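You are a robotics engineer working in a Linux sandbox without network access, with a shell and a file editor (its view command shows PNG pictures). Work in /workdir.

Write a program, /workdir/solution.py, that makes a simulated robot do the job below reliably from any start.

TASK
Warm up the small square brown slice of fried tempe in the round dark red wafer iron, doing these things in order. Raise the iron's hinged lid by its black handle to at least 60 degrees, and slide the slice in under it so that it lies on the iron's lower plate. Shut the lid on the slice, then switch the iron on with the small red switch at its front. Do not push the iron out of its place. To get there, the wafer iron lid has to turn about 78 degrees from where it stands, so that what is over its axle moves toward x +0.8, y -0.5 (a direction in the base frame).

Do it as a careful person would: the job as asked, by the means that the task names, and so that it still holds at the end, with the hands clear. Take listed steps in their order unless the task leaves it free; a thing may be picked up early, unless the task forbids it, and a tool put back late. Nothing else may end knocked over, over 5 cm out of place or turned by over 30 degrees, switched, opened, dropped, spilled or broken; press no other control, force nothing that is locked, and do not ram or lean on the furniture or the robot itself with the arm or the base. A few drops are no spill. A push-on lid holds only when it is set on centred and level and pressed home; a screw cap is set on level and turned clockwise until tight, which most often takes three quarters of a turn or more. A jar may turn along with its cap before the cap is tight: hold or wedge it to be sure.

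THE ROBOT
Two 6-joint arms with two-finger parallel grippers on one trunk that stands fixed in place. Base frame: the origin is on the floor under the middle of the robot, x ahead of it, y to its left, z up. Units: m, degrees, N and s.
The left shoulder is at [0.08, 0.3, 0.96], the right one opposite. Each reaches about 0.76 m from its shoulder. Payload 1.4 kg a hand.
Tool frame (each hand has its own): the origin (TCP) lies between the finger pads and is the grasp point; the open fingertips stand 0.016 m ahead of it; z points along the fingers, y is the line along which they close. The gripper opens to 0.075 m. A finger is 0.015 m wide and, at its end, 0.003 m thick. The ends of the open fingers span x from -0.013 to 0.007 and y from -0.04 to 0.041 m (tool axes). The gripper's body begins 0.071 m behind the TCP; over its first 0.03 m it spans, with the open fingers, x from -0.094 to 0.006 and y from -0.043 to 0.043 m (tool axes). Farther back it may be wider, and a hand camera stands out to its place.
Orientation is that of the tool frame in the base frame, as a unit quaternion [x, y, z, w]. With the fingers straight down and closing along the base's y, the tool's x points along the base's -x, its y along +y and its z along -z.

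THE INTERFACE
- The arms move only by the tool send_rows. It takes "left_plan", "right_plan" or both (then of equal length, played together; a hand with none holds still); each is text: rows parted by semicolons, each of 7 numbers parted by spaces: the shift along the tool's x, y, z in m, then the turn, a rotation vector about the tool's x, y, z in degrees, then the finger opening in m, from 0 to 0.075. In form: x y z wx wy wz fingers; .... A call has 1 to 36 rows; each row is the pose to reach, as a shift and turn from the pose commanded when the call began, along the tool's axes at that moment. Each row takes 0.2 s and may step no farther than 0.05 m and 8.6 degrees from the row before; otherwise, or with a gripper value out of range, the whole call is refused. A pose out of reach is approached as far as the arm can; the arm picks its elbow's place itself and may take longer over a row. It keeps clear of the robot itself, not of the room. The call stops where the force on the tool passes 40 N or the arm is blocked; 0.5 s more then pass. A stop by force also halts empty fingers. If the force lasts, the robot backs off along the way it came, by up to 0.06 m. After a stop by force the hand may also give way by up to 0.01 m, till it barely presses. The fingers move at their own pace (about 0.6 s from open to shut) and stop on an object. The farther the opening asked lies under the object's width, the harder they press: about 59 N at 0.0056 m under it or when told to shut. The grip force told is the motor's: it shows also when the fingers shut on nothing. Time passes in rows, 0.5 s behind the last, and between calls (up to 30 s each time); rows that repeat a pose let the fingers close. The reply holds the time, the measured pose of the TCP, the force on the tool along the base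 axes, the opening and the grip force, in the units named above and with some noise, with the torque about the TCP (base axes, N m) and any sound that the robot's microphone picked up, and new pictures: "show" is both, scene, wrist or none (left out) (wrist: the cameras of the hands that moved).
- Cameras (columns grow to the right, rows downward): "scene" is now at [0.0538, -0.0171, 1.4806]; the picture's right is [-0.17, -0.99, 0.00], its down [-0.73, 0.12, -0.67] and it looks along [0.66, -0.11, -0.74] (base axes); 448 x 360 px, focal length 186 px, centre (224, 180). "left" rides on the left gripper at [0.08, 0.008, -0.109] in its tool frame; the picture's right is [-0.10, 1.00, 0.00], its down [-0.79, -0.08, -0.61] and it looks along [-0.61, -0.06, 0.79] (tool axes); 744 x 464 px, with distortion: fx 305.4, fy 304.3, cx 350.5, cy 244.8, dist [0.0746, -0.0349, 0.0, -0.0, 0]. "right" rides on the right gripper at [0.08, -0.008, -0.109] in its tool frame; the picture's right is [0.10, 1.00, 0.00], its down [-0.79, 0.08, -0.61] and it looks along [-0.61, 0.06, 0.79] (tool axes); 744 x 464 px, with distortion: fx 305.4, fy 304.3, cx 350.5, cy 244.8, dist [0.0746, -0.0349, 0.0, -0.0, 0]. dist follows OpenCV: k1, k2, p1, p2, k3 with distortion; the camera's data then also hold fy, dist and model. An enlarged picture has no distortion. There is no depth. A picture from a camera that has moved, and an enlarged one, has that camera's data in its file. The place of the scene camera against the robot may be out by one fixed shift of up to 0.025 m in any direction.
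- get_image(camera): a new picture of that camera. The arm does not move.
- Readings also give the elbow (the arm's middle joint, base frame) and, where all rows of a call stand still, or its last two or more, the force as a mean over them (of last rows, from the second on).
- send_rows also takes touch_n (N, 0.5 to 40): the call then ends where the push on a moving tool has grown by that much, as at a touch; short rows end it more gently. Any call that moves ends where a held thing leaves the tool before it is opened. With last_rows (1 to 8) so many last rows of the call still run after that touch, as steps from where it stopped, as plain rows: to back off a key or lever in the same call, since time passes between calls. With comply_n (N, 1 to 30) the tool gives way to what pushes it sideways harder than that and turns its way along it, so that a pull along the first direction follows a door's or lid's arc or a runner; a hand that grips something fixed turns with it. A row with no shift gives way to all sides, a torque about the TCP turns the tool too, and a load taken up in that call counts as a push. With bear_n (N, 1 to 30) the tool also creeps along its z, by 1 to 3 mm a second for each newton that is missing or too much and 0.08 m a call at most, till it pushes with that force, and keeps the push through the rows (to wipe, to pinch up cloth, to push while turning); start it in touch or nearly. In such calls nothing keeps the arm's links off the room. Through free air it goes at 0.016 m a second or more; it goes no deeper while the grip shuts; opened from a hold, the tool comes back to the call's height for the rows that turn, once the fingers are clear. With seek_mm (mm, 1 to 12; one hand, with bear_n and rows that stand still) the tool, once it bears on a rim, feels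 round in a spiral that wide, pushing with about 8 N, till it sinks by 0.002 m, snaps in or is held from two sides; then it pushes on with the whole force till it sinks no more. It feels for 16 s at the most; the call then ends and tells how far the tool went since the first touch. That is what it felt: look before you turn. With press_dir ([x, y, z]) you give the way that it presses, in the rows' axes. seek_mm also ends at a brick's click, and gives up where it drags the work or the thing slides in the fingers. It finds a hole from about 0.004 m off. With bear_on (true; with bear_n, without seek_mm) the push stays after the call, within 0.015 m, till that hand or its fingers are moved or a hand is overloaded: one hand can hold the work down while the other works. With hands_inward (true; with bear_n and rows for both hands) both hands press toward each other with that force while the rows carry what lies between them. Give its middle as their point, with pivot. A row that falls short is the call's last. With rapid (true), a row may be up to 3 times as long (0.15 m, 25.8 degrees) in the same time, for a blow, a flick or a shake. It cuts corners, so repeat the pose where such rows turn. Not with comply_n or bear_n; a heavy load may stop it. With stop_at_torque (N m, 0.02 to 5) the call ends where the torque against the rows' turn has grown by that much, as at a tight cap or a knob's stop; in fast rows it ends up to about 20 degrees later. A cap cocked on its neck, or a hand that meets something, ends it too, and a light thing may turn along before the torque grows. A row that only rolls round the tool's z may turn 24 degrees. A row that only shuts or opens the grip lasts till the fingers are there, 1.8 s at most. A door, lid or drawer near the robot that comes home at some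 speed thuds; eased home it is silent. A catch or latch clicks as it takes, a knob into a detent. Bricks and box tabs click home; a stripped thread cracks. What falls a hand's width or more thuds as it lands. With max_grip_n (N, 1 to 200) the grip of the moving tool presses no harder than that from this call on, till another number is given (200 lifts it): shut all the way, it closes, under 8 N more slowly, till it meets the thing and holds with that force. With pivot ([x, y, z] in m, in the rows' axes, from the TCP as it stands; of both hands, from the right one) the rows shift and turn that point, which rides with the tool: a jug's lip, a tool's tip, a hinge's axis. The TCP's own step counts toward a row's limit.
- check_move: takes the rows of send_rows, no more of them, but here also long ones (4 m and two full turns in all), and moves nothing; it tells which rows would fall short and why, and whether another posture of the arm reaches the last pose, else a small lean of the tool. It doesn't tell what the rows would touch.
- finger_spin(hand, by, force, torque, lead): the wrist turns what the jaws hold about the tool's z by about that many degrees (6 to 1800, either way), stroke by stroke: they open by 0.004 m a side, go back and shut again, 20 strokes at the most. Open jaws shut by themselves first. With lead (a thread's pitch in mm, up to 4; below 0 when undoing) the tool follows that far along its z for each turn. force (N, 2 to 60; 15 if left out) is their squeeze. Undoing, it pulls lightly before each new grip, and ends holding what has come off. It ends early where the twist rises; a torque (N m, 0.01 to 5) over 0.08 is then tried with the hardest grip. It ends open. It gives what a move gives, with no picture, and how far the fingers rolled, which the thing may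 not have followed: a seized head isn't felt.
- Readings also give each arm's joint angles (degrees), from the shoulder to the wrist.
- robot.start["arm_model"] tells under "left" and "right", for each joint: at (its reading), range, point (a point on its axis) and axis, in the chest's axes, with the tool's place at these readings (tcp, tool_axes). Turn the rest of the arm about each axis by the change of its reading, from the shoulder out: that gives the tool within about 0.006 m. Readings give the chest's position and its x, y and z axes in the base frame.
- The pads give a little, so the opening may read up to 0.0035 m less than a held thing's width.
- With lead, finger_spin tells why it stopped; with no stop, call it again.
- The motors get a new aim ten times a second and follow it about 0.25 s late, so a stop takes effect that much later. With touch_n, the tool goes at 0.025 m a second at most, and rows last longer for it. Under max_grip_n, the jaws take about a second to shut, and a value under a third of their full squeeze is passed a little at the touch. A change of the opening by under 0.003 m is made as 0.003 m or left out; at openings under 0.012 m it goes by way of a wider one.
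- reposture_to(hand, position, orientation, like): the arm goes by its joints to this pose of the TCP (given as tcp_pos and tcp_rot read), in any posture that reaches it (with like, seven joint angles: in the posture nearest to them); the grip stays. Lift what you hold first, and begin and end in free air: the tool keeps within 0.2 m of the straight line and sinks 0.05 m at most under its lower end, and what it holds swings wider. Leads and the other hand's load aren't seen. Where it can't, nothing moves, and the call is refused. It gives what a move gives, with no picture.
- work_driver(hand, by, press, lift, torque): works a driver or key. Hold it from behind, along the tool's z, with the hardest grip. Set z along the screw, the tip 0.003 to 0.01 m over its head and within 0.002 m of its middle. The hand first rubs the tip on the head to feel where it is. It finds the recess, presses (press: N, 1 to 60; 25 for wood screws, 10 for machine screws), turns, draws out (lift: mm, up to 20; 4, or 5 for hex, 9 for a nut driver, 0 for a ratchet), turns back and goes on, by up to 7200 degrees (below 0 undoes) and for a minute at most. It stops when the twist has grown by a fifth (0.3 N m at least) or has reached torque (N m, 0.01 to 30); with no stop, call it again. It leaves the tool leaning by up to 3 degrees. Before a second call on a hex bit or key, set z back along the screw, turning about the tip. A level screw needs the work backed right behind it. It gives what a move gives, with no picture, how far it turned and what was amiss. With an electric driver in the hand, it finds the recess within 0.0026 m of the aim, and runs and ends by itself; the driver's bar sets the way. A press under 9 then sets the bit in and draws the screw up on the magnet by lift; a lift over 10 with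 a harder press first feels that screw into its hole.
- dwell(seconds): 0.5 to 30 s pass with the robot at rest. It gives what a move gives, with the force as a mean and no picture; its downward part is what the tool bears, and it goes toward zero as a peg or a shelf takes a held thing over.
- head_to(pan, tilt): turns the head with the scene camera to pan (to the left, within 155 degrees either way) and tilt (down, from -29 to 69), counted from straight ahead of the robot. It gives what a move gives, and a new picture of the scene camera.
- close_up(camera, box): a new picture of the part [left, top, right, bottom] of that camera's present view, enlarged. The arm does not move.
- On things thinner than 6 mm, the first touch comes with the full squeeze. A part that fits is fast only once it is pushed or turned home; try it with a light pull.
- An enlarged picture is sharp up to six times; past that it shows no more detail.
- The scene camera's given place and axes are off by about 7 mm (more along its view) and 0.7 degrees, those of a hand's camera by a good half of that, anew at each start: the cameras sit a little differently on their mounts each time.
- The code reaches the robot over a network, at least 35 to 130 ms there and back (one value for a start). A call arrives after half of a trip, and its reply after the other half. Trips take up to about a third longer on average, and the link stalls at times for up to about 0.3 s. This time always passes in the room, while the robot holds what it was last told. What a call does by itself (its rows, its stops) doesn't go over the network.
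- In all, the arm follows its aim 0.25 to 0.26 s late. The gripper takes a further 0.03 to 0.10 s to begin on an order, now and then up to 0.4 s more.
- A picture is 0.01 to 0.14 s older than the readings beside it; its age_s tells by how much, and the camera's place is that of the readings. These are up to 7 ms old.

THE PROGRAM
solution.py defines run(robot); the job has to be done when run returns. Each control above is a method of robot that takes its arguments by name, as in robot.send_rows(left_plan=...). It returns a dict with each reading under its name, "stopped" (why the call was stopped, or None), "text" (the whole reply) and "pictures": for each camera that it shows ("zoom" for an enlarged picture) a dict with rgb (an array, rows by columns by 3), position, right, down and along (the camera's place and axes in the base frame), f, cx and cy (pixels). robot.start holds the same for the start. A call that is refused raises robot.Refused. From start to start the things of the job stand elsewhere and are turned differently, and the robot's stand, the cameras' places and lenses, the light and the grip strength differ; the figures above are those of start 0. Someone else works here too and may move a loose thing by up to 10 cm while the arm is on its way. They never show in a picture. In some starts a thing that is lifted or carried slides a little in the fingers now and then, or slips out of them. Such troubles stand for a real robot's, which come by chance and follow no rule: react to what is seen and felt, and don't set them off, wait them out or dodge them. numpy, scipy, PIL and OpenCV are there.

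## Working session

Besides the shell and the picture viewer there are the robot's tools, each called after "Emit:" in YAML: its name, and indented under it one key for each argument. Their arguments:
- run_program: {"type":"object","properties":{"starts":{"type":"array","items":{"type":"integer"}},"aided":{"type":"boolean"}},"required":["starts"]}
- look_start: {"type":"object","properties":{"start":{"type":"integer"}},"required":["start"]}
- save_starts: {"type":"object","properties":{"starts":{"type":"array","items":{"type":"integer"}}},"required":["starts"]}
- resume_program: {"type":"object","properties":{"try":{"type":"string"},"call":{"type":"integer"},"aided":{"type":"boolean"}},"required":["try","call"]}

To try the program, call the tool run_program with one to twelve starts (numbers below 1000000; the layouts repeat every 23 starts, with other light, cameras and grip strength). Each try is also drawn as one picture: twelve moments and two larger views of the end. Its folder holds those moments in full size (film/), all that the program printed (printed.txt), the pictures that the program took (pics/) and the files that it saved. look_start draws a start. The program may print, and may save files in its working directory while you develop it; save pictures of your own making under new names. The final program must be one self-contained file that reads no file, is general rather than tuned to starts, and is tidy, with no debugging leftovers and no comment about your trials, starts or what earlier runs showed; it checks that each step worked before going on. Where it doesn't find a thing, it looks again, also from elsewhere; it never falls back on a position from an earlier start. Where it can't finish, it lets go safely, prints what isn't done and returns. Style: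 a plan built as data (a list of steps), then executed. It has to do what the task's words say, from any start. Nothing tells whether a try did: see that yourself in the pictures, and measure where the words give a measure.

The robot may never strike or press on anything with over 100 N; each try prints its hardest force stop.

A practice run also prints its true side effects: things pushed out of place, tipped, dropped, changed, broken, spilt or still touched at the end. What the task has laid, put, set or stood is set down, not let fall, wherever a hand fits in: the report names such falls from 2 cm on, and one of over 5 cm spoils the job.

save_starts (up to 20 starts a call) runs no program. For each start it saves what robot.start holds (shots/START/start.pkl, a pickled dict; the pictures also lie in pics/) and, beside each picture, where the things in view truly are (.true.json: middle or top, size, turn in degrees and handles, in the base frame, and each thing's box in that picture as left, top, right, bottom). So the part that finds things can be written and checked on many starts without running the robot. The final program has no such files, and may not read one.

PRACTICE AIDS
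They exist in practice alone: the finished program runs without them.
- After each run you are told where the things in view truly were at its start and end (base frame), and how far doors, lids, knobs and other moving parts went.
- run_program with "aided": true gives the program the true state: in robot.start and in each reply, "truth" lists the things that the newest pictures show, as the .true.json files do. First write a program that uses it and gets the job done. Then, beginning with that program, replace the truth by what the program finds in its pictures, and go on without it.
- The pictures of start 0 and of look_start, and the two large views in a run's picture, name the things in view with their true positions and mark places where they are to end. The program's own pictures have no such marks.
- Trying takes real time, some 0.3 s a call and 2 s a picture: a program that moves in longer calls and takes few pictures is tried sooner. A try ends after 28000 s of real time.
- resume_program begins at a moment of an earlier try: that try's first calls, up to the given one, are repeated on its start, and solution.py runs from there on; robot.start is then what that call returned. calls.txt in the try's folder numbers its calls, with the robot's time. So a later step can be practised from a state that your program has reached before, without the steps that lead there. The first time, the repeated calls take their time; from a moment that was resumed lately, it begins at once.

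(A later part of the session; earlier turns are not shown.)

View /workdir/viz/scenes0.png

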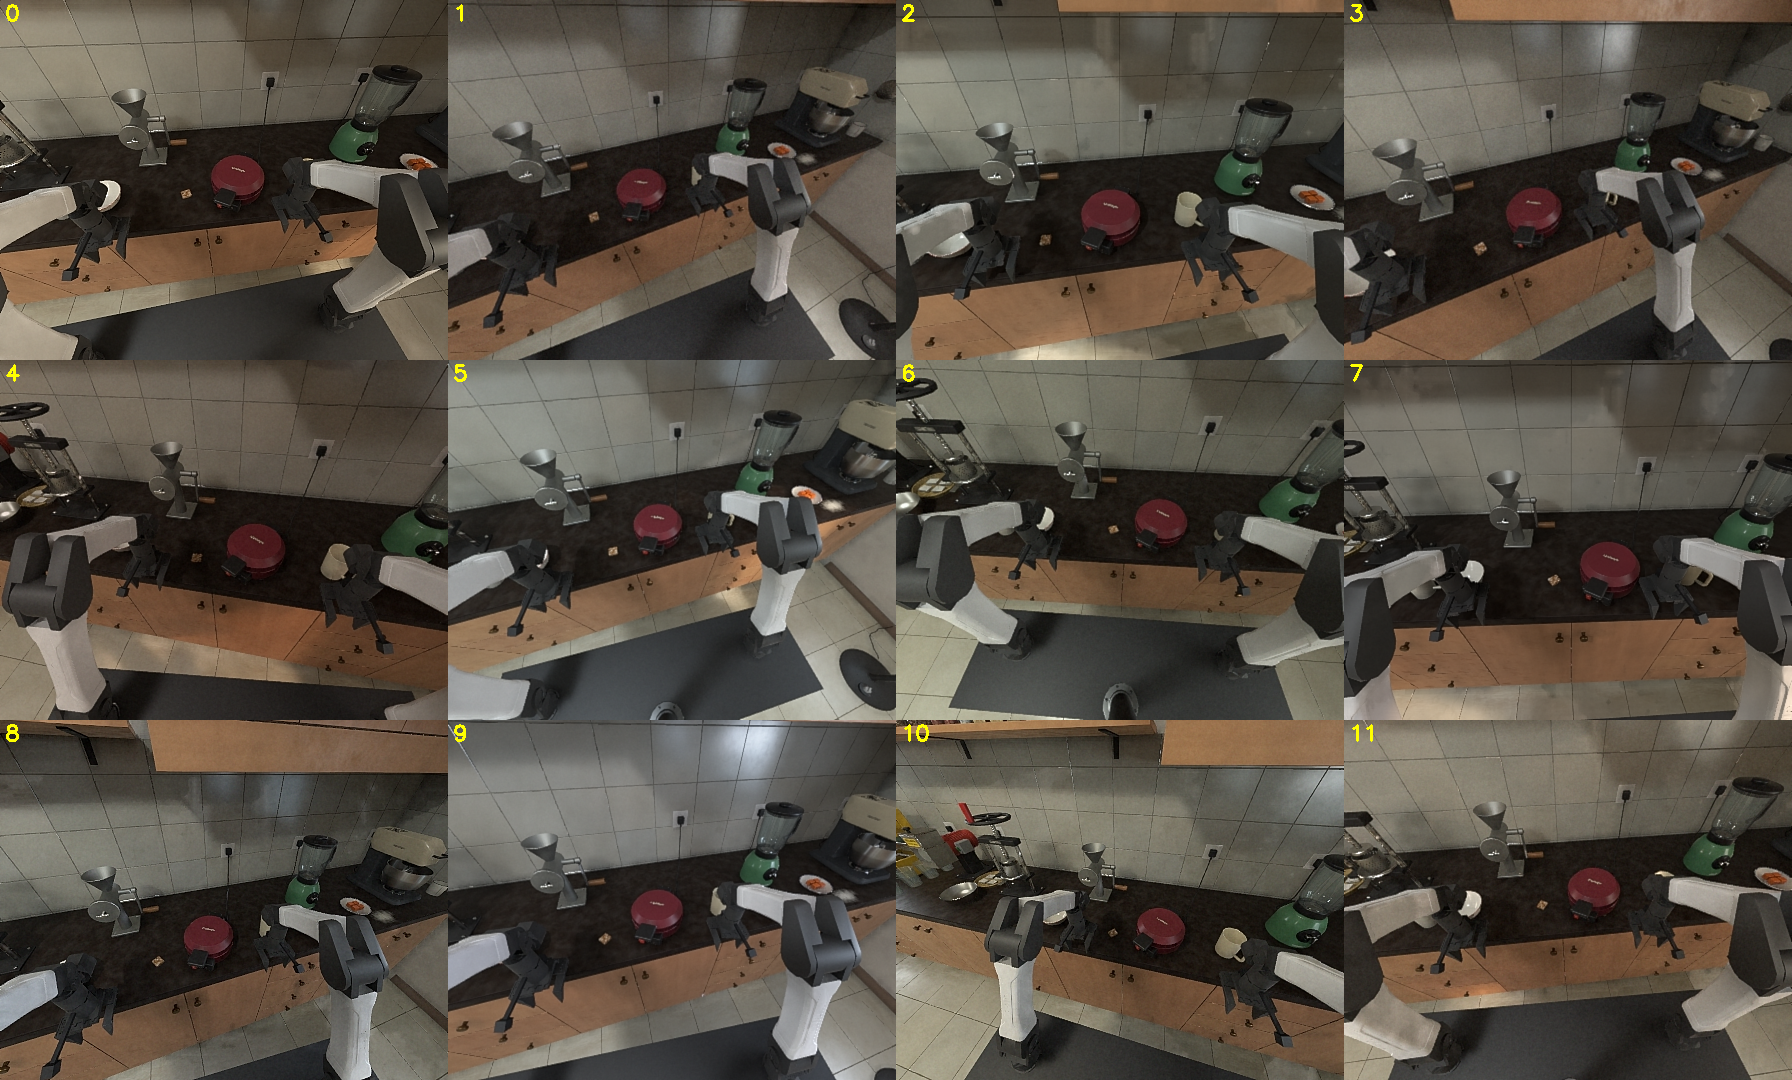

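View /workdir/viz/scenes1.png

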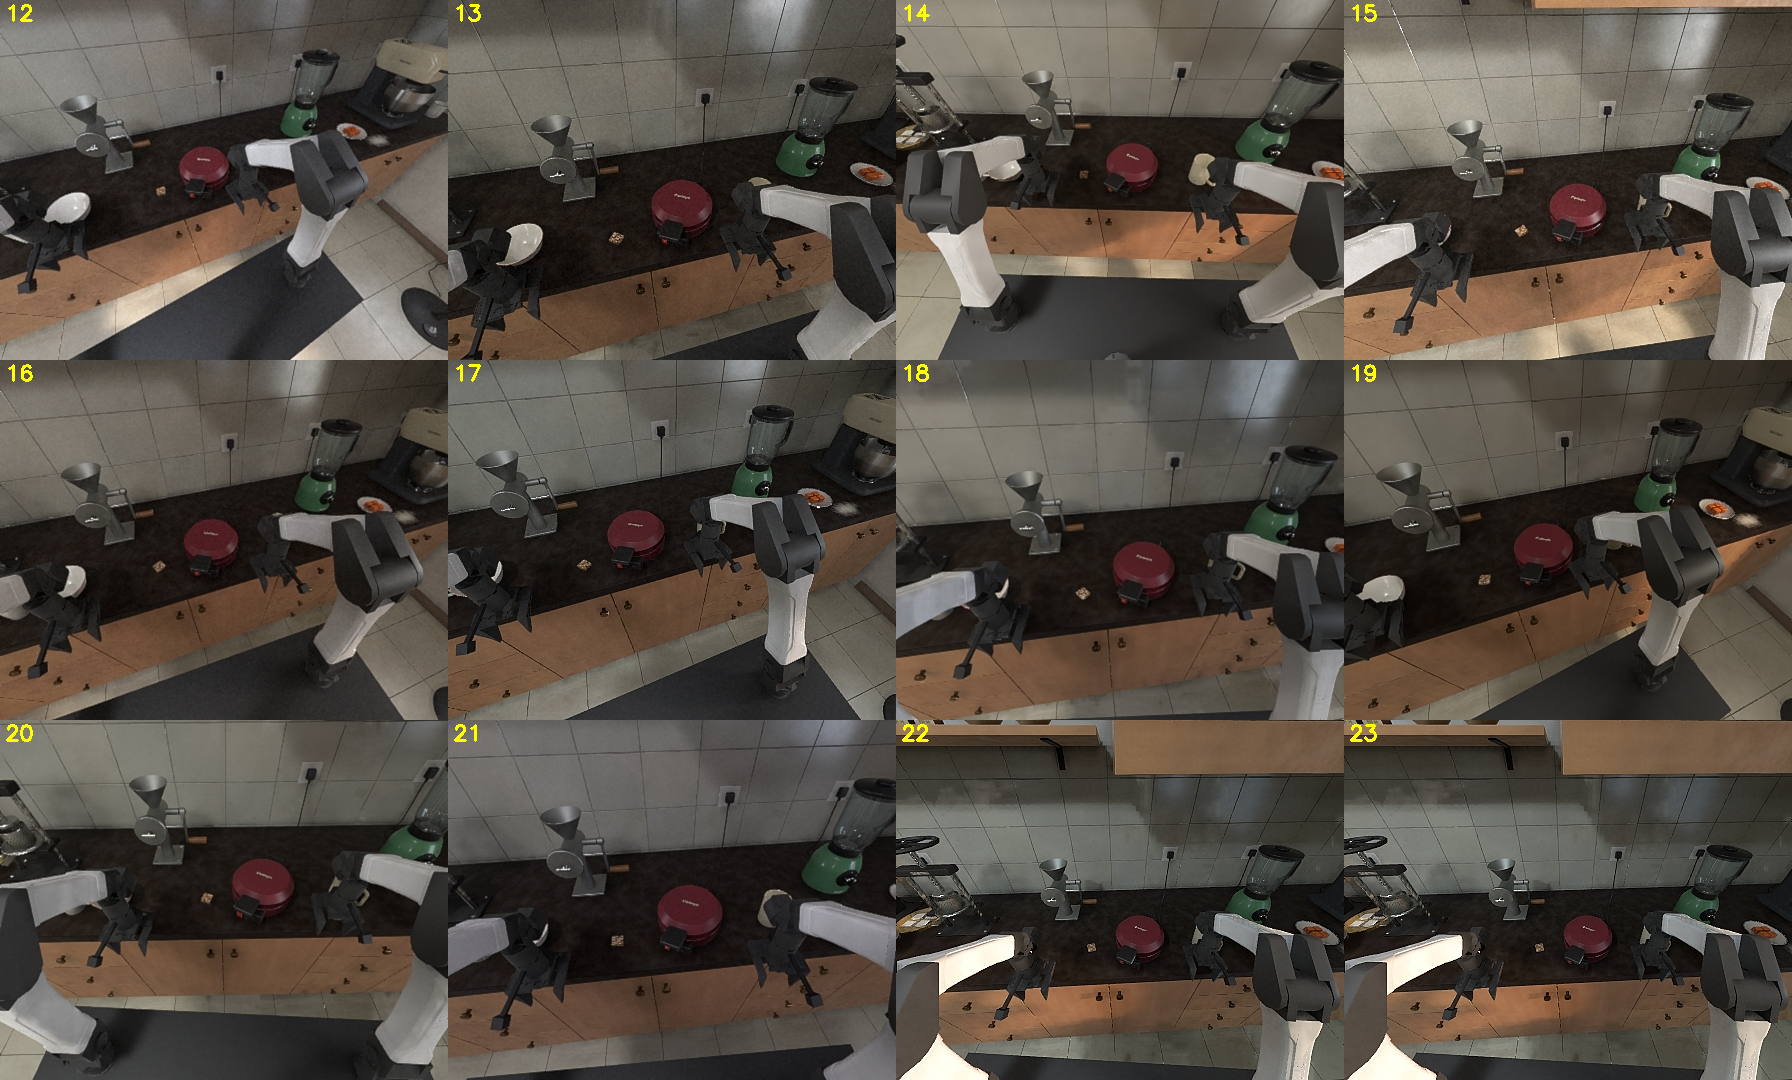

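```bash
mkdir -p /workdir/dev && cd /workdir/dev && cat > kin.py <<'EOF'
import numpy as np, pickle, json
from scipy.spatial.transform import Rotation as Rot
from scipy.optimize import least_squares
S0=pickle.load(open('/workdir/shots/0/start.pkl','rb'))
CH=np.array([0,0,0.96])
IDX=[0,1,3,4,5,6]
def fk(hand,q,model=S0['arm_model'],pts=False):
    m=model[hand]
    R=np.eye(3);t=np.zeros(3);P=[]
    for k,i in enumerate(IDX):
        p=np.array(m['point'][i]);a=np.array(m['axis'][i]);a=a/np.linalg.norm(a)
        P.append(R@p+t+CH)
        Ri=Rot.from_rotvec(a*np.radians(q[k]-m['at'][i])).as_matrix()
        t=t+R@(p-Ri@p);R=R@Ri
    pos=R@np.array(m['tcp'])+t+CH
    Rt=R@np.array(m['tool_axes']).T
    return (pos,Rt,P) if pts else (pos,Rt)
def lims(hand):
    r=np.array(S0['arm_model'][hand]['range'])[IDX];return r[:,0],r[:,1]
def ik(hand,pos,R,q0=None):
    lo,hi=lims(hand)
    if q0 is None:q0=np.array(S0['arm_model'][hand]['at'])[IDX]
    def res(q):
        p,Rt=fk(hand,q)
        return np.r_[(p-pos)*1000,Rot.from_matrix(Rt@R.T).as_rotvec()*200]
    r=least_squares(res,np.clip(q0,lo+.01,hi-.01),bounds=(lo,hi),max_nfev=60)
    return r.x,np.linalg.norm(r.fun)
def truth(i):
    T={}
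    for c in('scene','left','right'):
        for t in json.load(open(f'/workdir/shots/{i}/pics/000_{c}.true.json'))['things']:T[t['name']]=t
    return T
def iron(i):
    T=truth(i);l=T['wafer iron lid']
    p=np.array(l['pivot']);h=np.array(l['handles'][0]);u=h-p;u[2]=0;u/=np.linalg.norm(u)
    v=np.array([u[1],-u[0],0])
    return p,u,v
if __name__=='__main__':
    np.set_printoptions(precision=4,suppress=True,linewidth=200)
    for i in range(23):
        T=truth(i);p,u,v=iron(i)
        f=lambda x:np.array([(np.array(x)-p)@u,(np.array(x)-p)@v,x[2]])
        sw=T.get('wafer iron switch')
        print(i,p,'yaw %.1f'%np.degrees(np.arctan2(-u[1],-u[0])),'lidc',f(T['wafer iron lid']['centre']),'h',f(T['wafer iron lid']['handles'][0]),'sw',f(sw['pivot']) if sw else None,'slice',f(T['fried tempe slice']['centre'])[:2],'jug',f(T['batter jug']['centre'])[:2], f(T['wafer iron']['top']) if 'wafer iron' in T else '')
EOF
python3 kin.py
```

```text
0 [ 0.625 -0.208  0.942] yaw -32.6 lidc [0.1151 0.0001 0.952 ] h [0.2527 0.     0.954 ] sw [0.2418 0.02   0.898 ] slice [0.2299 0.1724] jug [-0.0075 -0.2645] 
1 [ 0.666 -0.114  0.942] yaw -24.9 lidc [0.115  0.0006 0.952 ] h [0.2514 0.     0.954 ] sw [0.241  0.0203 0.898 ] slice [0.2407 0.1737] jug [-0.0072 -0.2646] 
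2 [ 0.658 -0.101  0.942] yaw -30.2 lidc [ 0.1156 -0.0002  0.952 ] h [ 0.2523 -0.      0.954 ] sw [0.2411 0.0204 0.898 ] slice [0.2616 0.1809] jug [-0.0062 -0.2649] 
3 [ 0.658 -0.154  0.942] yaw -28.0 lidc [0.1145 0.0003 0.952 ] h [ 0.2514 -0.      0.954 ] sw None slice [0.2577 0.1631] jug [-0.0079 -0.2642] 
4 [ 0.641 -0.126  0.942] yaw -36.6 lidc [0.115  0.0005 0.952 ] h [0.2516 0.     0.954 ] sw [0.2409 0.0191 0.898 ] slice [0.2544 0.1648] jug [-0.0081 -0.2642] 
5 [ 0.662 -0.144  0.942] yaw -25.9 lidc [ 0.1154 -0.0004  0.952 ] h [0.2522 0.     0.954 ] sw [0.2408 0.02   0.898 ] slice [0.2561 0.1593] jug [-0.007  -0.2644] 
6 [ 0.628 -0.181  0.942] yaw -29.2 lidc [0.1146 0.0001 0.952 ] h [0.252 0.    0.954] sw [0.2404 0.0202 0.898 ] slice [0.2231 0.1594] jug [-0.0073 -0.2651] 
7 [ 0.662 -0.207  0.942] yaw -30.7 lidc [0.1152 0.0001 0.952 ] h [0.2524 0.     0.954 ] sw [0.2409 0.0197 0.898 ] slice [0.2209 0.1642] jug [-0.0063 -0.265 ] 
8 [ 0.668 -0.115  0.942] yaw -24.9 lidc [0.1159 0.0002 0.952 ] h [0.2514 0.     0.954 ] sw [0.241  0.0203 0.898 ] slice [0.2406 0.176 ] jug [-0.0072 -0.2646] 
9 [ 0.678 -0.106  0.942] yaw -24.1 lidc [ 0.116  -0.0004  0.952 ] h [0.252 0.    0.954] sw [0.2409 0.0192 0.898 ] slice [0.2584 0.1659] jug [-0.007  -0.2653] 
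10 [ 0.66  -0.08   0.942] yaw -29.7 lidc [ 0.1151 -0.0001  0.952 ] h [0.2522 0.     0.954 ] sw [0.2407 0.0203 0.898 ] slice [0.2481 0.1624] jug [-0.0083 -0.2647] 
11 [ 0.641 -0.196  0.942] yaw -28.1 lidc [0.1159 0.0005 0.952 ] h [ 0.2528 -0.      0.954 ] sw [0.2408 0.02   0.898 ] slice [0.2319 0.1755] jug [-0.0075 -0.2646] 
12 [ 0.641 -0.279  0.942] yaw -36.0 lidc [ 0.116  -0.0002  0.952 ] h [0.252 0.    0.954] sw [0.2409 0.0204 0.898 ] slice [0.2285 0.1616] jug [-0.0064 -0.2659] 
13 [ 0.634 -0.219  0.942] yaw -29.4 lidc [0.116  0.0001 0.952 ] h [ 0.2525 -0.      0.954 ] sw [0.241  0.0203 0.898 ] slice [0.2633 0.1799] jug [-0.0069 -0.2647] 
14 [ 0.658 -0.097  0.942] yaw -30.5 lidc [ 0.1147 -0.0003  0.952 ] h [ 0.2519 -0.      0.954 ] sw [0.2403 0.0196 0.898 ] slice [0.2237 0.1687] jug [-0.0076 -0.2649] 
15 [ 0.663 -0.138  0.942] yaw -27.2 lidc [ 0.1145 -0.0003  0.952 ] h [ 0.2518 -0.      0.954 ] sw [0.2408 0.0202 0.898 ] slice [0.2469 0.1655] jug [-0.0069 -0.2651] 
16 [ 0.637 -0.188  0.942] yaw -28.7 lidc [ 0.115  -0.0003  0.952 ] h [ 0.252 -0.     0.954] sw [0.2411 0.0197 0.898 ] slice [0.229  0.1767] jug [-0.0072 -0.2651] 
17 [ 0.709 -0.157  0.942] yaw -31.7 lidc [ 0.1149 -0.0004  0.952 ] h [ 0.2514 -0.      0.954 ] sw [0.2402 0.0199 0.898 ] slice [0.249  0.1542] jug [-0.007  -0.2647] 
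18 [ 0.658 -0.142  0.942] yaw -23.6 lidc [0.1146 0.0001 0.952 ] h [0.2521 0.     0.954 ] sw [0.2412 0.02   0.898 ] slice [0.2532 0.1622] jug [-0.0069 -0.2655] [0.1115 0.0004 0.925 ]
19 [ 0.614 -0.262  0.942] yaw -35.6 lidc [ 0.1154 -0.0003  0.952 ] h [ 0.2523 -0.      0.954 ] sw [0.2404 0.0196 0.898 ] slice [0.2471 0.1747] jug [-0.0071 -0.2656] 
20 [ 0.651 -0.14   0.942] yaw -26.5 lidc [ 0.1149 -0.0002  0.952 ] h [ 0.2513 -0.      0.954 ] sw [0.2401 0.0201 0.898 ] slice [0.2206 0.1583] jug [-0.008  -0.2652] 
21 [ 0.638 -0.149  0.942] yaw -27.7 lidc [0.1154 0.0004 0.952 ] h [0.2518 0.     0.954 ] sw [0.241  0.0203 0.898 ] slice [0.2719 0.1803] jug [-0.007  -0.2651] 
22 [ 0.656 -0.114  0.942] yaw -24.6 lidc [ 0.1155 -0.0001  0.952 ] h [ 0.2519 -0.      0.954 ] sw [0.2414 0.0202 0.898 ] slice [0.2289 0.1778] jug [-0.0072 -0.2651] [0.1123 0.0002 0.925 ]
```

Emit:
look_start:
  start: 18

```text
t: 0.0
left_tcp_pos: [0.3066, 0.2983, 0.8848]
left_tcp_rot: [0.004, 1.0, -0.003, 0.003]
left_ft_force: [0.0, -0.7, 0.4]
left_wrist_torque: [-0.02, -0.01, 0.0]
left_opening: 0.0751
left_gripper_force: 0.1
left_joint angles: [0.2, 7.9, 0.0, 118.3, 53.5, 89.7, -0.2]
left_elbow: [0.116, 0.2998, 1.2219]
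right_tcp_pos: [0.3986, -0.2995, 0.884]
right_tcp_rot: [-0.002, 1.0, 0.003, 0.004]
right_ft_force: [0.9, -1.2, 0.2]
right_wrist_torque: [0.01, -0.04, -0.01]
right_opening: 0.0751
right_gripper_force: 0.1
right_joint angles: [-0.1, 26.8, 0.0, 93.3, 59.5, 89.7, -0.3]
right_elbow: [0.1991, -0.3, 1.196]
chest position: [0.0002, -0.0, 0.96]
chest axes: [[1.0, 0.0, 0.0], [0.0, 1.0, 0.0], [0.0, 0.0, 1.0]]
head pan, tilt: [-1.9, 40.6]
pictures: runs/003_start18/pics/000_scene.png, runs/003_start18/pics/000_right.png, runs/003_start18/pics/000_left.png
```

```bash
cd /workdir/dev && cat > base.py <<'EOF'
import numpy as np, pickle
from scipy.spatial.transform import Rotation as Rot
np.set_printoptions(precision=4,suppress=True,linewidth=200)

def tool_rot(yaw,pitch,roll=0):
    """pitch: degrees below level (90 = down)"""
    down=np.diag([-1.,1,-1])
    return (Rot.from_euler('z',yaw,degrees=True)*Rot.from_euler('y',pitch-90,degrees=True)).as_matrix()@down@Rot.from_euler('z',roll,degrees=True).as_matrix()

class Bot:
    def __init__(s,robot):
        s.r=robot;s.last=robot.start;s.log=[]
        s.cmd={h:s.pose(h) for h in('left','right')}
        s.open={h:s.last[h+'_opening'] for h in('left','right')}
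        s.keep('start',robot.start)
    def keep(s,tag,rep):
        s.log.append((tag,{k:v for k,v in rep.items() if k!='text'}))
    def save(s):
        pickle.dump(s.log,open('log.pkl','wb'))
    def pose(s,h):
        return np.array(s.last[h+'_tcp_pos']),Rot.from_quat(s.last[h+'_tcp_rot']).as_matrix()
    def call(s,tag,name,**k):
        rep=getattr(s.r,name)(**k)
        s.last={**s.last,**rep};s.keep(tag,rep);return rep
    def path(s,h,poses,opening=None,step=0.04,turn=7.,hold=1,tag='',**k):
        if opening is not None:s.open[h]=opening
        o=min(s.open[h],0.075)
        p0,R0=s.cmd[h];seq=[]
        for p,R in poses:
            w=Rot.from_matrix(R0.T@R).as_rotvec()
            n=max(1,int(np.ceil(max(np.linalg.norm(p-p0)/step,np.degrees(np.linalg.norm(w))/turn))))
            for i in range(1,n+1):seq.append((p0+(p-p0)*i/n,R0@Rot.from_rotvec(w*i/n).as_matrix()))
            p0,R0=np.array(p),R
        seq+=[seq[-1]]*hold
        while seq:
            part,seq=seq[:36],seq[36:]
            p0,R0=s.cmd[h]
            rows=';'.join(' '.join('%.5f'%x for x in [*(R0.T@(p-p0)),*Rot.from_matrix(R0.T@R).as_rotvec(degrees=True),o]) for p,R in part)
            rep=s.call(tag,'send_rows',**{h+'_plan':rows},**k)
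            s.cmd[h]=part[-1]
            pm,Rm=s.pose(h)
            print(tag,h,'t',rep['t'],'meas',pm,'err',pm-part[-1][0],Rot.from_matrix(Rm@part[-1][1].T).as_rotvec(degrees=True).round(1),'F',rep[h+'_ft_force'],'o',rep[h+'_opening'],rep[h+'_gripper_force'],'q',rep[h+'_joint angles'],rep['stopped'])
            if rep['stopped']:
                print(rep['text']);s.cmd[h]=s.pose(h);break
        return rep

def iron_truth(things):
    l=[t for t in things if t['name']=='wafer iron lid'][0]
    p=np.array(l['pivot']);h=np.array(l['handles'][0]);x=p-h;x[2]=0;x/=np.linalg.norm(x)
    yaw=np.degrees(np.arctan2(x[1],x[0]))
    return np.array([p[0],p[1],0]),yaw
EOF
cat > e1.py <<'EOF'
def run(robot):
    b=Bot(robot)
    print(type(robot.start['truth']),str(robot.start['truth'])[:300])
    th=robot.start['truth']
    o,yaw=iron_truth(th['things'] if isinstance(th,dict) and 'things' in th else th)
    Rz=Rot.from_euler('z',yaw,degrees=True).as_matrix()
    W=lambda x,y,z:o+Rz@np.array([x,y,z])
    try:
        sc=robot.start['pictures']['scene']
        def px(P,c):
            d=P-c['position'];return np.array([c['cx']+c['f']*(d@c['right'])/(d@c['along']),c['cy']+c['f']*(d@c['down'])/(d@c['along'])])
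        c=px(W(-0.15,0,0.92),sc)
        r=b.call('zoom','close_up',camera='scene',box=[int(c[0]-45),int(c[1]-36),int(c[0]+45),int(c[1]+36)]);print(r['text']);print({k:(v if k!='rgb' else v.shape) for k,v in r['pictures']['zoom'].items()})
        p,R=b.cmd['left']
        b.path('left',[(p+[0,0,0.17],R)],tag='up')
        b.path('left',[(W(-0.16,0,1.08),tool_rot(yaw,90))],tag='A',show='both')
        b.path('left',[(W(-0.24,0,1.06),tool_rot(yaw,65))],tag='B',show='wrist')
        b.path('left',[(W(-0.31,0,1.0),tool_rot(yaw,45))],tag='C',show='both')
        r=b.call('Cz','close_up',camera='left',box=[200,0,500,240]);print({k:(v if k!='rgb' else v.shape) for k,v in r['pictures']['zoom'].items()})
        b.path('left',[(W(-0.33,0,0.95),tool_rot(yaw,25))],tag='D',show='both')
        b.path('left',[(W(-0.33,0.05,1.02),tool_rot(yaw,45)),(W(-0.25,0.15,1.0),tool_rot(yaw-40,50))],tag='E',show='both')
        b.path('left',[(W(-0.21,0.17,1.0),tool_rot(yaw,90))],tag='F',show='both')
        b.path('left',[(np.array([0.35,0.3,1.05]),tool_rot(0,90))],tag='park')
        p,R=b.cmd['right']
        b.path('right',[(p+[0,0,0.17],R)],tag='up')
        b.path('right',[(W(-0.25,-0.12,1.03),tool_rot(yaw+80,50))],tag='G',show='both')
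        b.path('right',[(W(-0.25,-0.12,0.99),tool_rot(yaw+80,25))],tag='H',show='both')
    finally:
        b.save()
EOF
cat base.py e1.py > ../solution.py
cat > t.py <<'EOF'
from kin import *
from base import tool_rot
np.set_printoptions(precision=1,suppress=True)
for i in (0,):
    p,u,v=iron(i);yaw=np.degrees(np.arctan2(-u[1],-u[0]));o=p*[1,1,0];Rz=Rot.from_euler('z',yaw,degrees=True).as_matrix()
    W=lambda x,y,z:o+Rz@np.array([x,y,z])
    for h,P,R in [('left',W(-0.16,0,1.08),tool_rot(yaw,90)),('left',W(-0.24,0,1.06),tool_rot(yaw,65)),('left',W(-0.31,0,1.0),tool_rot(yaw,45)),('left',W(-0.33,0,0.95),tool_rot(yaw,25)),('left',W(-0.25,0.15,1.0),tool_rot(yaw-40,50)),('left',W(-0.21,0.17,1.0),tool_rot(yaw,90)),('right',W(-0.25,-0.12,1.03),tool_rot(yaw+80,50)),('right',W(-0.25,-0.12,0.99),tool_rot(yaw+80,25))]:
        print(h,P*1000,*ik(h,P,R))
EOF
python3 t.py
```

```text
left [ 490.1 -121.9 1080. ] [43.4 54.9 13.8 80.6 89.5 12.2] 140.39509182395048
left [ 422.7  -78.8 1060. ] [47.1 51.9 13.8 84.1 96.1 12.8] 27.27583980586683
left [ 363.7  -41.2 1000. ] [ 51.9  11.3  96.2  29.2 103.6  14. ] 7.261536965929601e-14
left [346.9 -30.4 950. ] [ 55.9   2.4 132.4 -17.9 111.1  10.3] 1.5698725637196822e-11
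left [ 495.   53. 1000.] [ 23.2  33.3  61.4  56.7  60.8 -41.7] 1.4011429188195612e-13
left [ 539.5   48.3 1000. ] [28.1 59.4 15.5 88.  90.1 -4.7] 79.09551113460697
right [ 349.7 -174.6 1030. ] [ 16.6 -13.8 110.9  47.2  70.7 -24.6] 2.6118688189379404e-13
right [ 349.7 -174.6  990. ] [  8.  -28.9 144.7   5.3  54.8 -19.2] 1.9606162579386463e-13
```

```bash
cd /workdir/dev && python3 - <<'EOF'
s=open('e1.py').read()
s=s.replace("(W(-0.16,0,1.08),tool_rot(yaw,90))","(W(-0.19,0,1.10),tool_rot(yaw,50))").replace("(W(-0.24,0,1.06),tool_rot(yaw,65))","(W(-0.25,0,1.03),tool_rot(yaw,63))").replace("(W(-0.21,0.17,1.0),tool_rot(yaw,90))","(W(-0.22,0.17,0.97),tool_rot(yaw,65))").replace("(np.array([0.35,0.3,1.05]),tool_rot(0,90))","(np.array([0.3,0.3,1.02]),tool_rot(0,80))").replace("p+[0,0,0.17],R","p+[0,0,0.14],tool_rot(0,75)")
open('e1.py','w').write(s)
EOF
cat base.py e1.py > ../solution.py
```

```text
(no output)
```

Emit:
run_program:
  starts: [0]
  aided: true

```text
start 0: the program ran to its end; ended at 22 s after 13 calls; force stops 0; side effects: none; picture: runs/004_start0/film.png
truly, at the start (base frame, m): wafer iron lid middle [0.528, -0.146, 0.952], turned to -0.0 degrees (shut 0.0, open 100.0); fried tempe slice middle [0.524, 0.061, 0.874], turned -76.0 degrees; wafer iron switch middle [0.43, -0.06, 0.897], turned to -12.0 degrees (shut -12.0, open 12.0); batter jug middle [0.489, -0.435, 0.918], turned -152.0 degrees; sauce bowl middle [0.533, 0.363, 0.897], turned -92.0 degrees; electric wafer iron middle [0.532, -0.148, 0.901], turned -122.0 degrees; enamel milk cup middle [0.518, 0.485, 0.906], turned -92.0 degrees
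truly, at the end (base frame, m): wafer iron lid middle [0.528, -0.146, 0.952], turned to -0.0 degrees (shut 0.0, open 100.0); fried tempe slice middle [0.524, 0.061, 0.874], turned -76.0 degrees; wafer iron switch middle [0.43, -0.06, 0.897], turned to -12.0 degrees (shut -12.0, open 12.0); electric wafer iron middle [0.532, -0.148, 0.901], turned -122.0 degrees; batter jug middle [0.489, -0.435, 0.918], turned -152.0 degrees; sauce bowl middle [0.533, 0.363, 0.897], turned -92.0 degrees; enamel milk cup middle [0.518, 0.485, 0.906], turned -92.0 degrees
truly, parts that move: wafer iron lid turns from 0 (shut) to 100 (open) degrees: -0 at the start, -0 to -0 on the way, -0 at the end; wafer iron switch turns from -12 (shut) to 12 (open) degrees: -12 at the start, -12 to -12 on the way, -12 at the end; peanut mill crank turns from 0 (shut) to 360 (open) degrees: 0 at the start, 0 to 0 on the way, 0 at the end
': 'fried tempe slice', 'centre': [0.524, 0.061, 0.874], 'size': [0.037, 0.0
4.98 times; it has an f, cx and cy of its own
{'position': array([ 0.0538, -0.0171,  1.4806]), 'right': array([-0.1685, -0.9857,  0.    ]), 'down': array([-0.7299,  0.1247, -0.6721]), 'along': array([ 0.6624, -0.1132, -0.7405]), 'f': 926.7, 'cx': 184.2, 'cy': 135.2, 'age_s': 0.03, 'rgb': (360, 448, 3)}
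up left t 1.7 meas [0.3086 0.2977 1.0215] err [ 0.0009 -0.0002 -0.0034] [-0.3  0.5 -0.2] F [0.9, 0.5, 0.2] o 0.075 0.1 q [0.3, -8.1, 0.0, 101.8, 71.8, 89.7, 0.2] None
A left t 4.4 meas [ 0.4369 -0.0392  1.0888] err [-0.028   0.0666 -0.0112] [0.2 3.7 5. ] F [-1.8, 1.5, -0.8] o 0.075 0.1 q [43.4, 46.0, 0.0, 16.9, 81.3, 98.1, 13.9] None
B left t 5.9 meas [ 0.3813 -0.0076  1.0175] err [-0.033   0.0659 -0.0125] [1.4 3.9 5.5] F [4.1, -4.3, 3.9] o 0.075 0.1 q [44.5, 29.5, 0.0, 58.9, 69.5, 96.1, 16.3] None
C left t 7.3 meas [0.3253 0.0184 0.9923] err [-0.0384  0.0596 -0.0077] [1.8 4.5 5.2] F [3.3, -4.0, 0.8] o 0.075 0.0 q [50.8, 0.1, 0.0, 107.9, 34.1, 104.4, 18.8] None
{'position': array([0.2126, 0.0865, 1.0242]), 'right': array([0.5225, 0.8511, 0.0499]), 'down': array([ 0.1522, -0.1507,  0.9767]), 'along': array([ 0.839 , -0.5028, -0.2084]), 'f': 604.5, 'cx': 372.9, 'cy': 471.0, 'age_s': 0.035, 'rgb': (462, 744, 3)}
D left t 8.9 meas [0.3051 0.027  0.9447] err [-0.0418  0.0574 -0.0053] [1.6 4.4 5.4] F [2.5, -2.8, 0.4] o 0.075 0.2 q [57.7, -11.4, 0.0, 141.8, -7.3, 115.9, 16.9] None
E left t 11.5 meas [0.4457 0.1243 0.9893] err [-0.0493  0.0713 -0.0107] [1.2 3.6 5.7] F [-5.2, 0.8, -0.4] o 0.075 0.1 q [16.9, 17.7, 0.0, 85.3, 52.4, 60.5, -42.4] None
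F left t 13.8 meas [0.4795 0.1289 0.9586] err [-0.0516  0.0752 -0.0114] [0.9 3.4 5. ] F [-6.9, 3.5, -3.2] o 0.075 0.1 q [21.6, 30.6, 0.0, 70.7, 57.4, 86.9, -5.2] None
park left t 16.4 meas [0.234  0.3493 1.0281] err [-0.066   0.0493  0.0081] [1.  3.8 5.3] F [2.1, 0.1, 1.7] o 0.075 0.1 q [-13.6, -15.0, 0.0, 105.8, 82.8, 90.2, -8.4] None
up right t 18.0 meas [ 0.3053 -0.3009  1.0207] err [-0.0003  0.0009 -0.0036] [-0.1  0.6 -0. ] F [0.6, -0.8, -2.6] o 0.075 0.1 q [-0.1, -8.8, 0.0, 102.6, 71.8, 90.1, -0.1] None
G right t 20.4 meas [ 0.3492 -0.1762  1.0316] err [-0.0005 -0.0016  0.0016] [-0.1  0.2 -0.4] F [1.0, -0.9, 0.9] o 0.075 0.1 q [16.5, -14.0, 0.0, 110.6, 47.7, 71.1, -24.3] None
H right t 22.1 meas [ 0.3502 -0.1736  0.9908] err [0.0005 0.001  0.0008] [-0.4  0.1  0.1] F [1.2, 1.1, 1.9] o 0.075 0.0 q [8.4, -28.7, 0.0, 144.3, 5.7, 55.2, -19.3] None
```

```bash
cd /workdir/runs/004_start0 && ls . pics film && cat calls.txt | cut -c1-400 && python3 -c "
import pickle
L=pickle.load(open('log.pkl','rb'))
for t,r in L[:4]: print(t,[k for k in r])
"
```

```text
.:
calls.txt
film
film.png
log.pkl
pics
printed.txt
solution.py

film:
00_0s.png
01_4s.png
02_4s.png
03_7s.png
04_9s.png
05_12s.png
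06_12s.png
07_14s.png
08_20s.png
09_22s.png
10_22s.png
11_22s.png

pics:
000_left.json
000_left.png
000_right.json
000_right.png
000_scene.json
000_scene.png
001_zoom.json
001_zoom.png
003_left.json
003_left.png
003_scene.json
003_scene.png
004_left.json
004_left.png
005_left.json
005_left.png
005_scene.json
005_scene.png
006_zoom.json
006_zoom.png
007_left.json
007_left.png
007_scene.json
007_scene.png
008_left.json
008_left.png
008_scene.json
008_scene.png
009_left.json
009_left.png
009_scene.json
009_scene.png
012_right.json
012_right.png
012_scene.json
012_scene.png
013_right.json
013_right.png
013_scene.json
013_scene.png
1 0.1 s close_up
2 1.7 s send_rows
3 4.4 s send_rows
4 5.9 s send_rows
5 7.3 s send_rows
6 7.5 s close_up
7 8.9 s send_rows
8 11.5 s send_rows
9 13.8 s send_rows
10 16.4 s send_rows
11 18.0 s send_rows
12 20.4 s send_rows
13 22.1 s send_rows
start ['stopped', 't', 'left_tcp_pos', 'left_tcp_rot', 'left_ft_force', 'left_wrist_torque', 'left_opening', 'left_gripper_force', 'left_joint angles', 'left_elbow', 'right_tcp_pos', 'right_tcp_rot', 'right_ft_force', 'right_wrist_torque', 'right_opening', 'right_gripper_force', 'right_joint angles', 'right_elbow', 'chest position', 'chest axes', 'head pan, tilt', 'truth', 'pictures', 'arm_model']
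zoom ['stopped', '4.98 times; it has an f, cx and cy of its own', 'truth', 'pictures']
up ['stopped', 't', 'left_tcp_pos', 'left_tcp_rot', 'left_ft_force', 'left_wrist_torque', 'left_opening', 'left_gripper_force', 'left_joint angles', 'left_elbow', 'right_tcp_pos', 'right_tcp_rot', 'right_ft_force', 'right_wrist_torque', 'right_opening', 'right_gripper_force', 'right_joint angles', 'right_elbow', "left joints allow a turn about the tool's z of", 'chest position', 'chest axes', 'head pan, tilt', 'truth', 'pictures']
A ['stopped', 't', 'left_tcp_pos', 'left_tcp_rot', 'left_ft_force', 'left_wrist_torque', 'left_opening', 'left_gripper_force', 'left_joint angles', 'left_elbow', 'left hand out of reach, approached as far as the arm can', 'right_tcp_pos', 'right_tcp_rot', 'right_ft_force', 'right_wrist_torque', 'right_opening', 'right_gripper_force', 'right_joint angles', 'right_elbow', "left joints allow a turn about the tool's z of", 'chest position', 'chest axes', 'head pan, tilt', 'truth', 'pictures']
```

View /workdir/runs/004_start0/film.png

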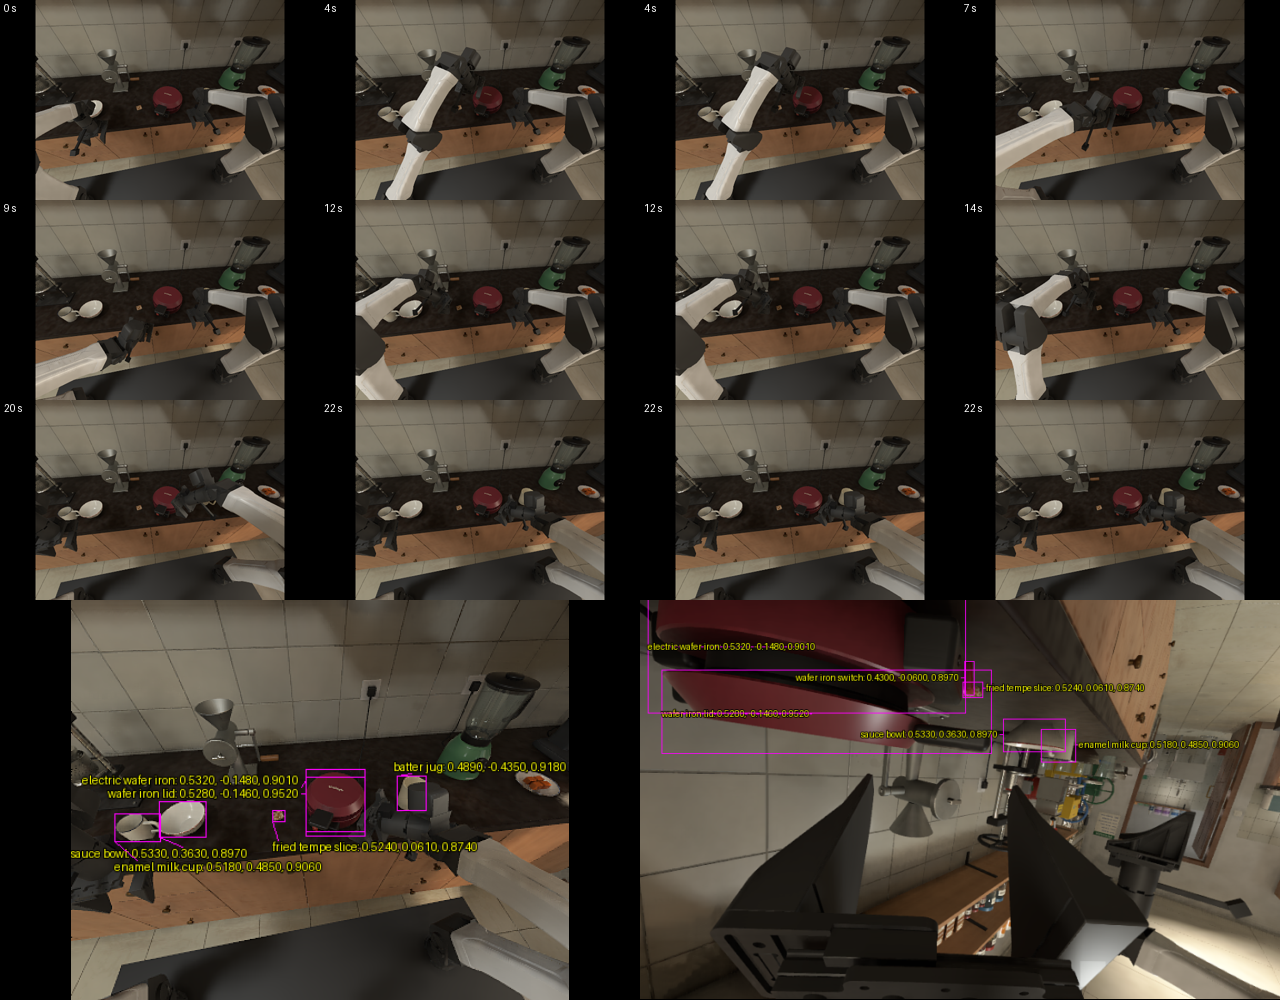

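```bash
cd /workdir/runs/004_start0 && python3 -c "
import cv2,numpy as np
def g(n,flip=True):
    im=cv2.imread('pics/'+n+'.png')
    im=(255*(im/255.)**0.6).astype(np.uint8)
    if flip: im=im[::-1,::-1]
    return cv2.resize(im,(744,464)) if flip else cv2.resize(im,(577,464),interpolation=cv2.INTER_CUBIC)
z=np.zeros((464,744,3),np.uint8);z[:,:577]=g('001_zoom',False)
cv2.imwrite('/workdir/viz/a.png',np.vstack([np.hstack([z,g('004_left')]),np.hstack([g('005_left'),g('007_left')]),np.hstack([g('012_right'),g('013_right')])]))
"
```

```text
(no output)
```

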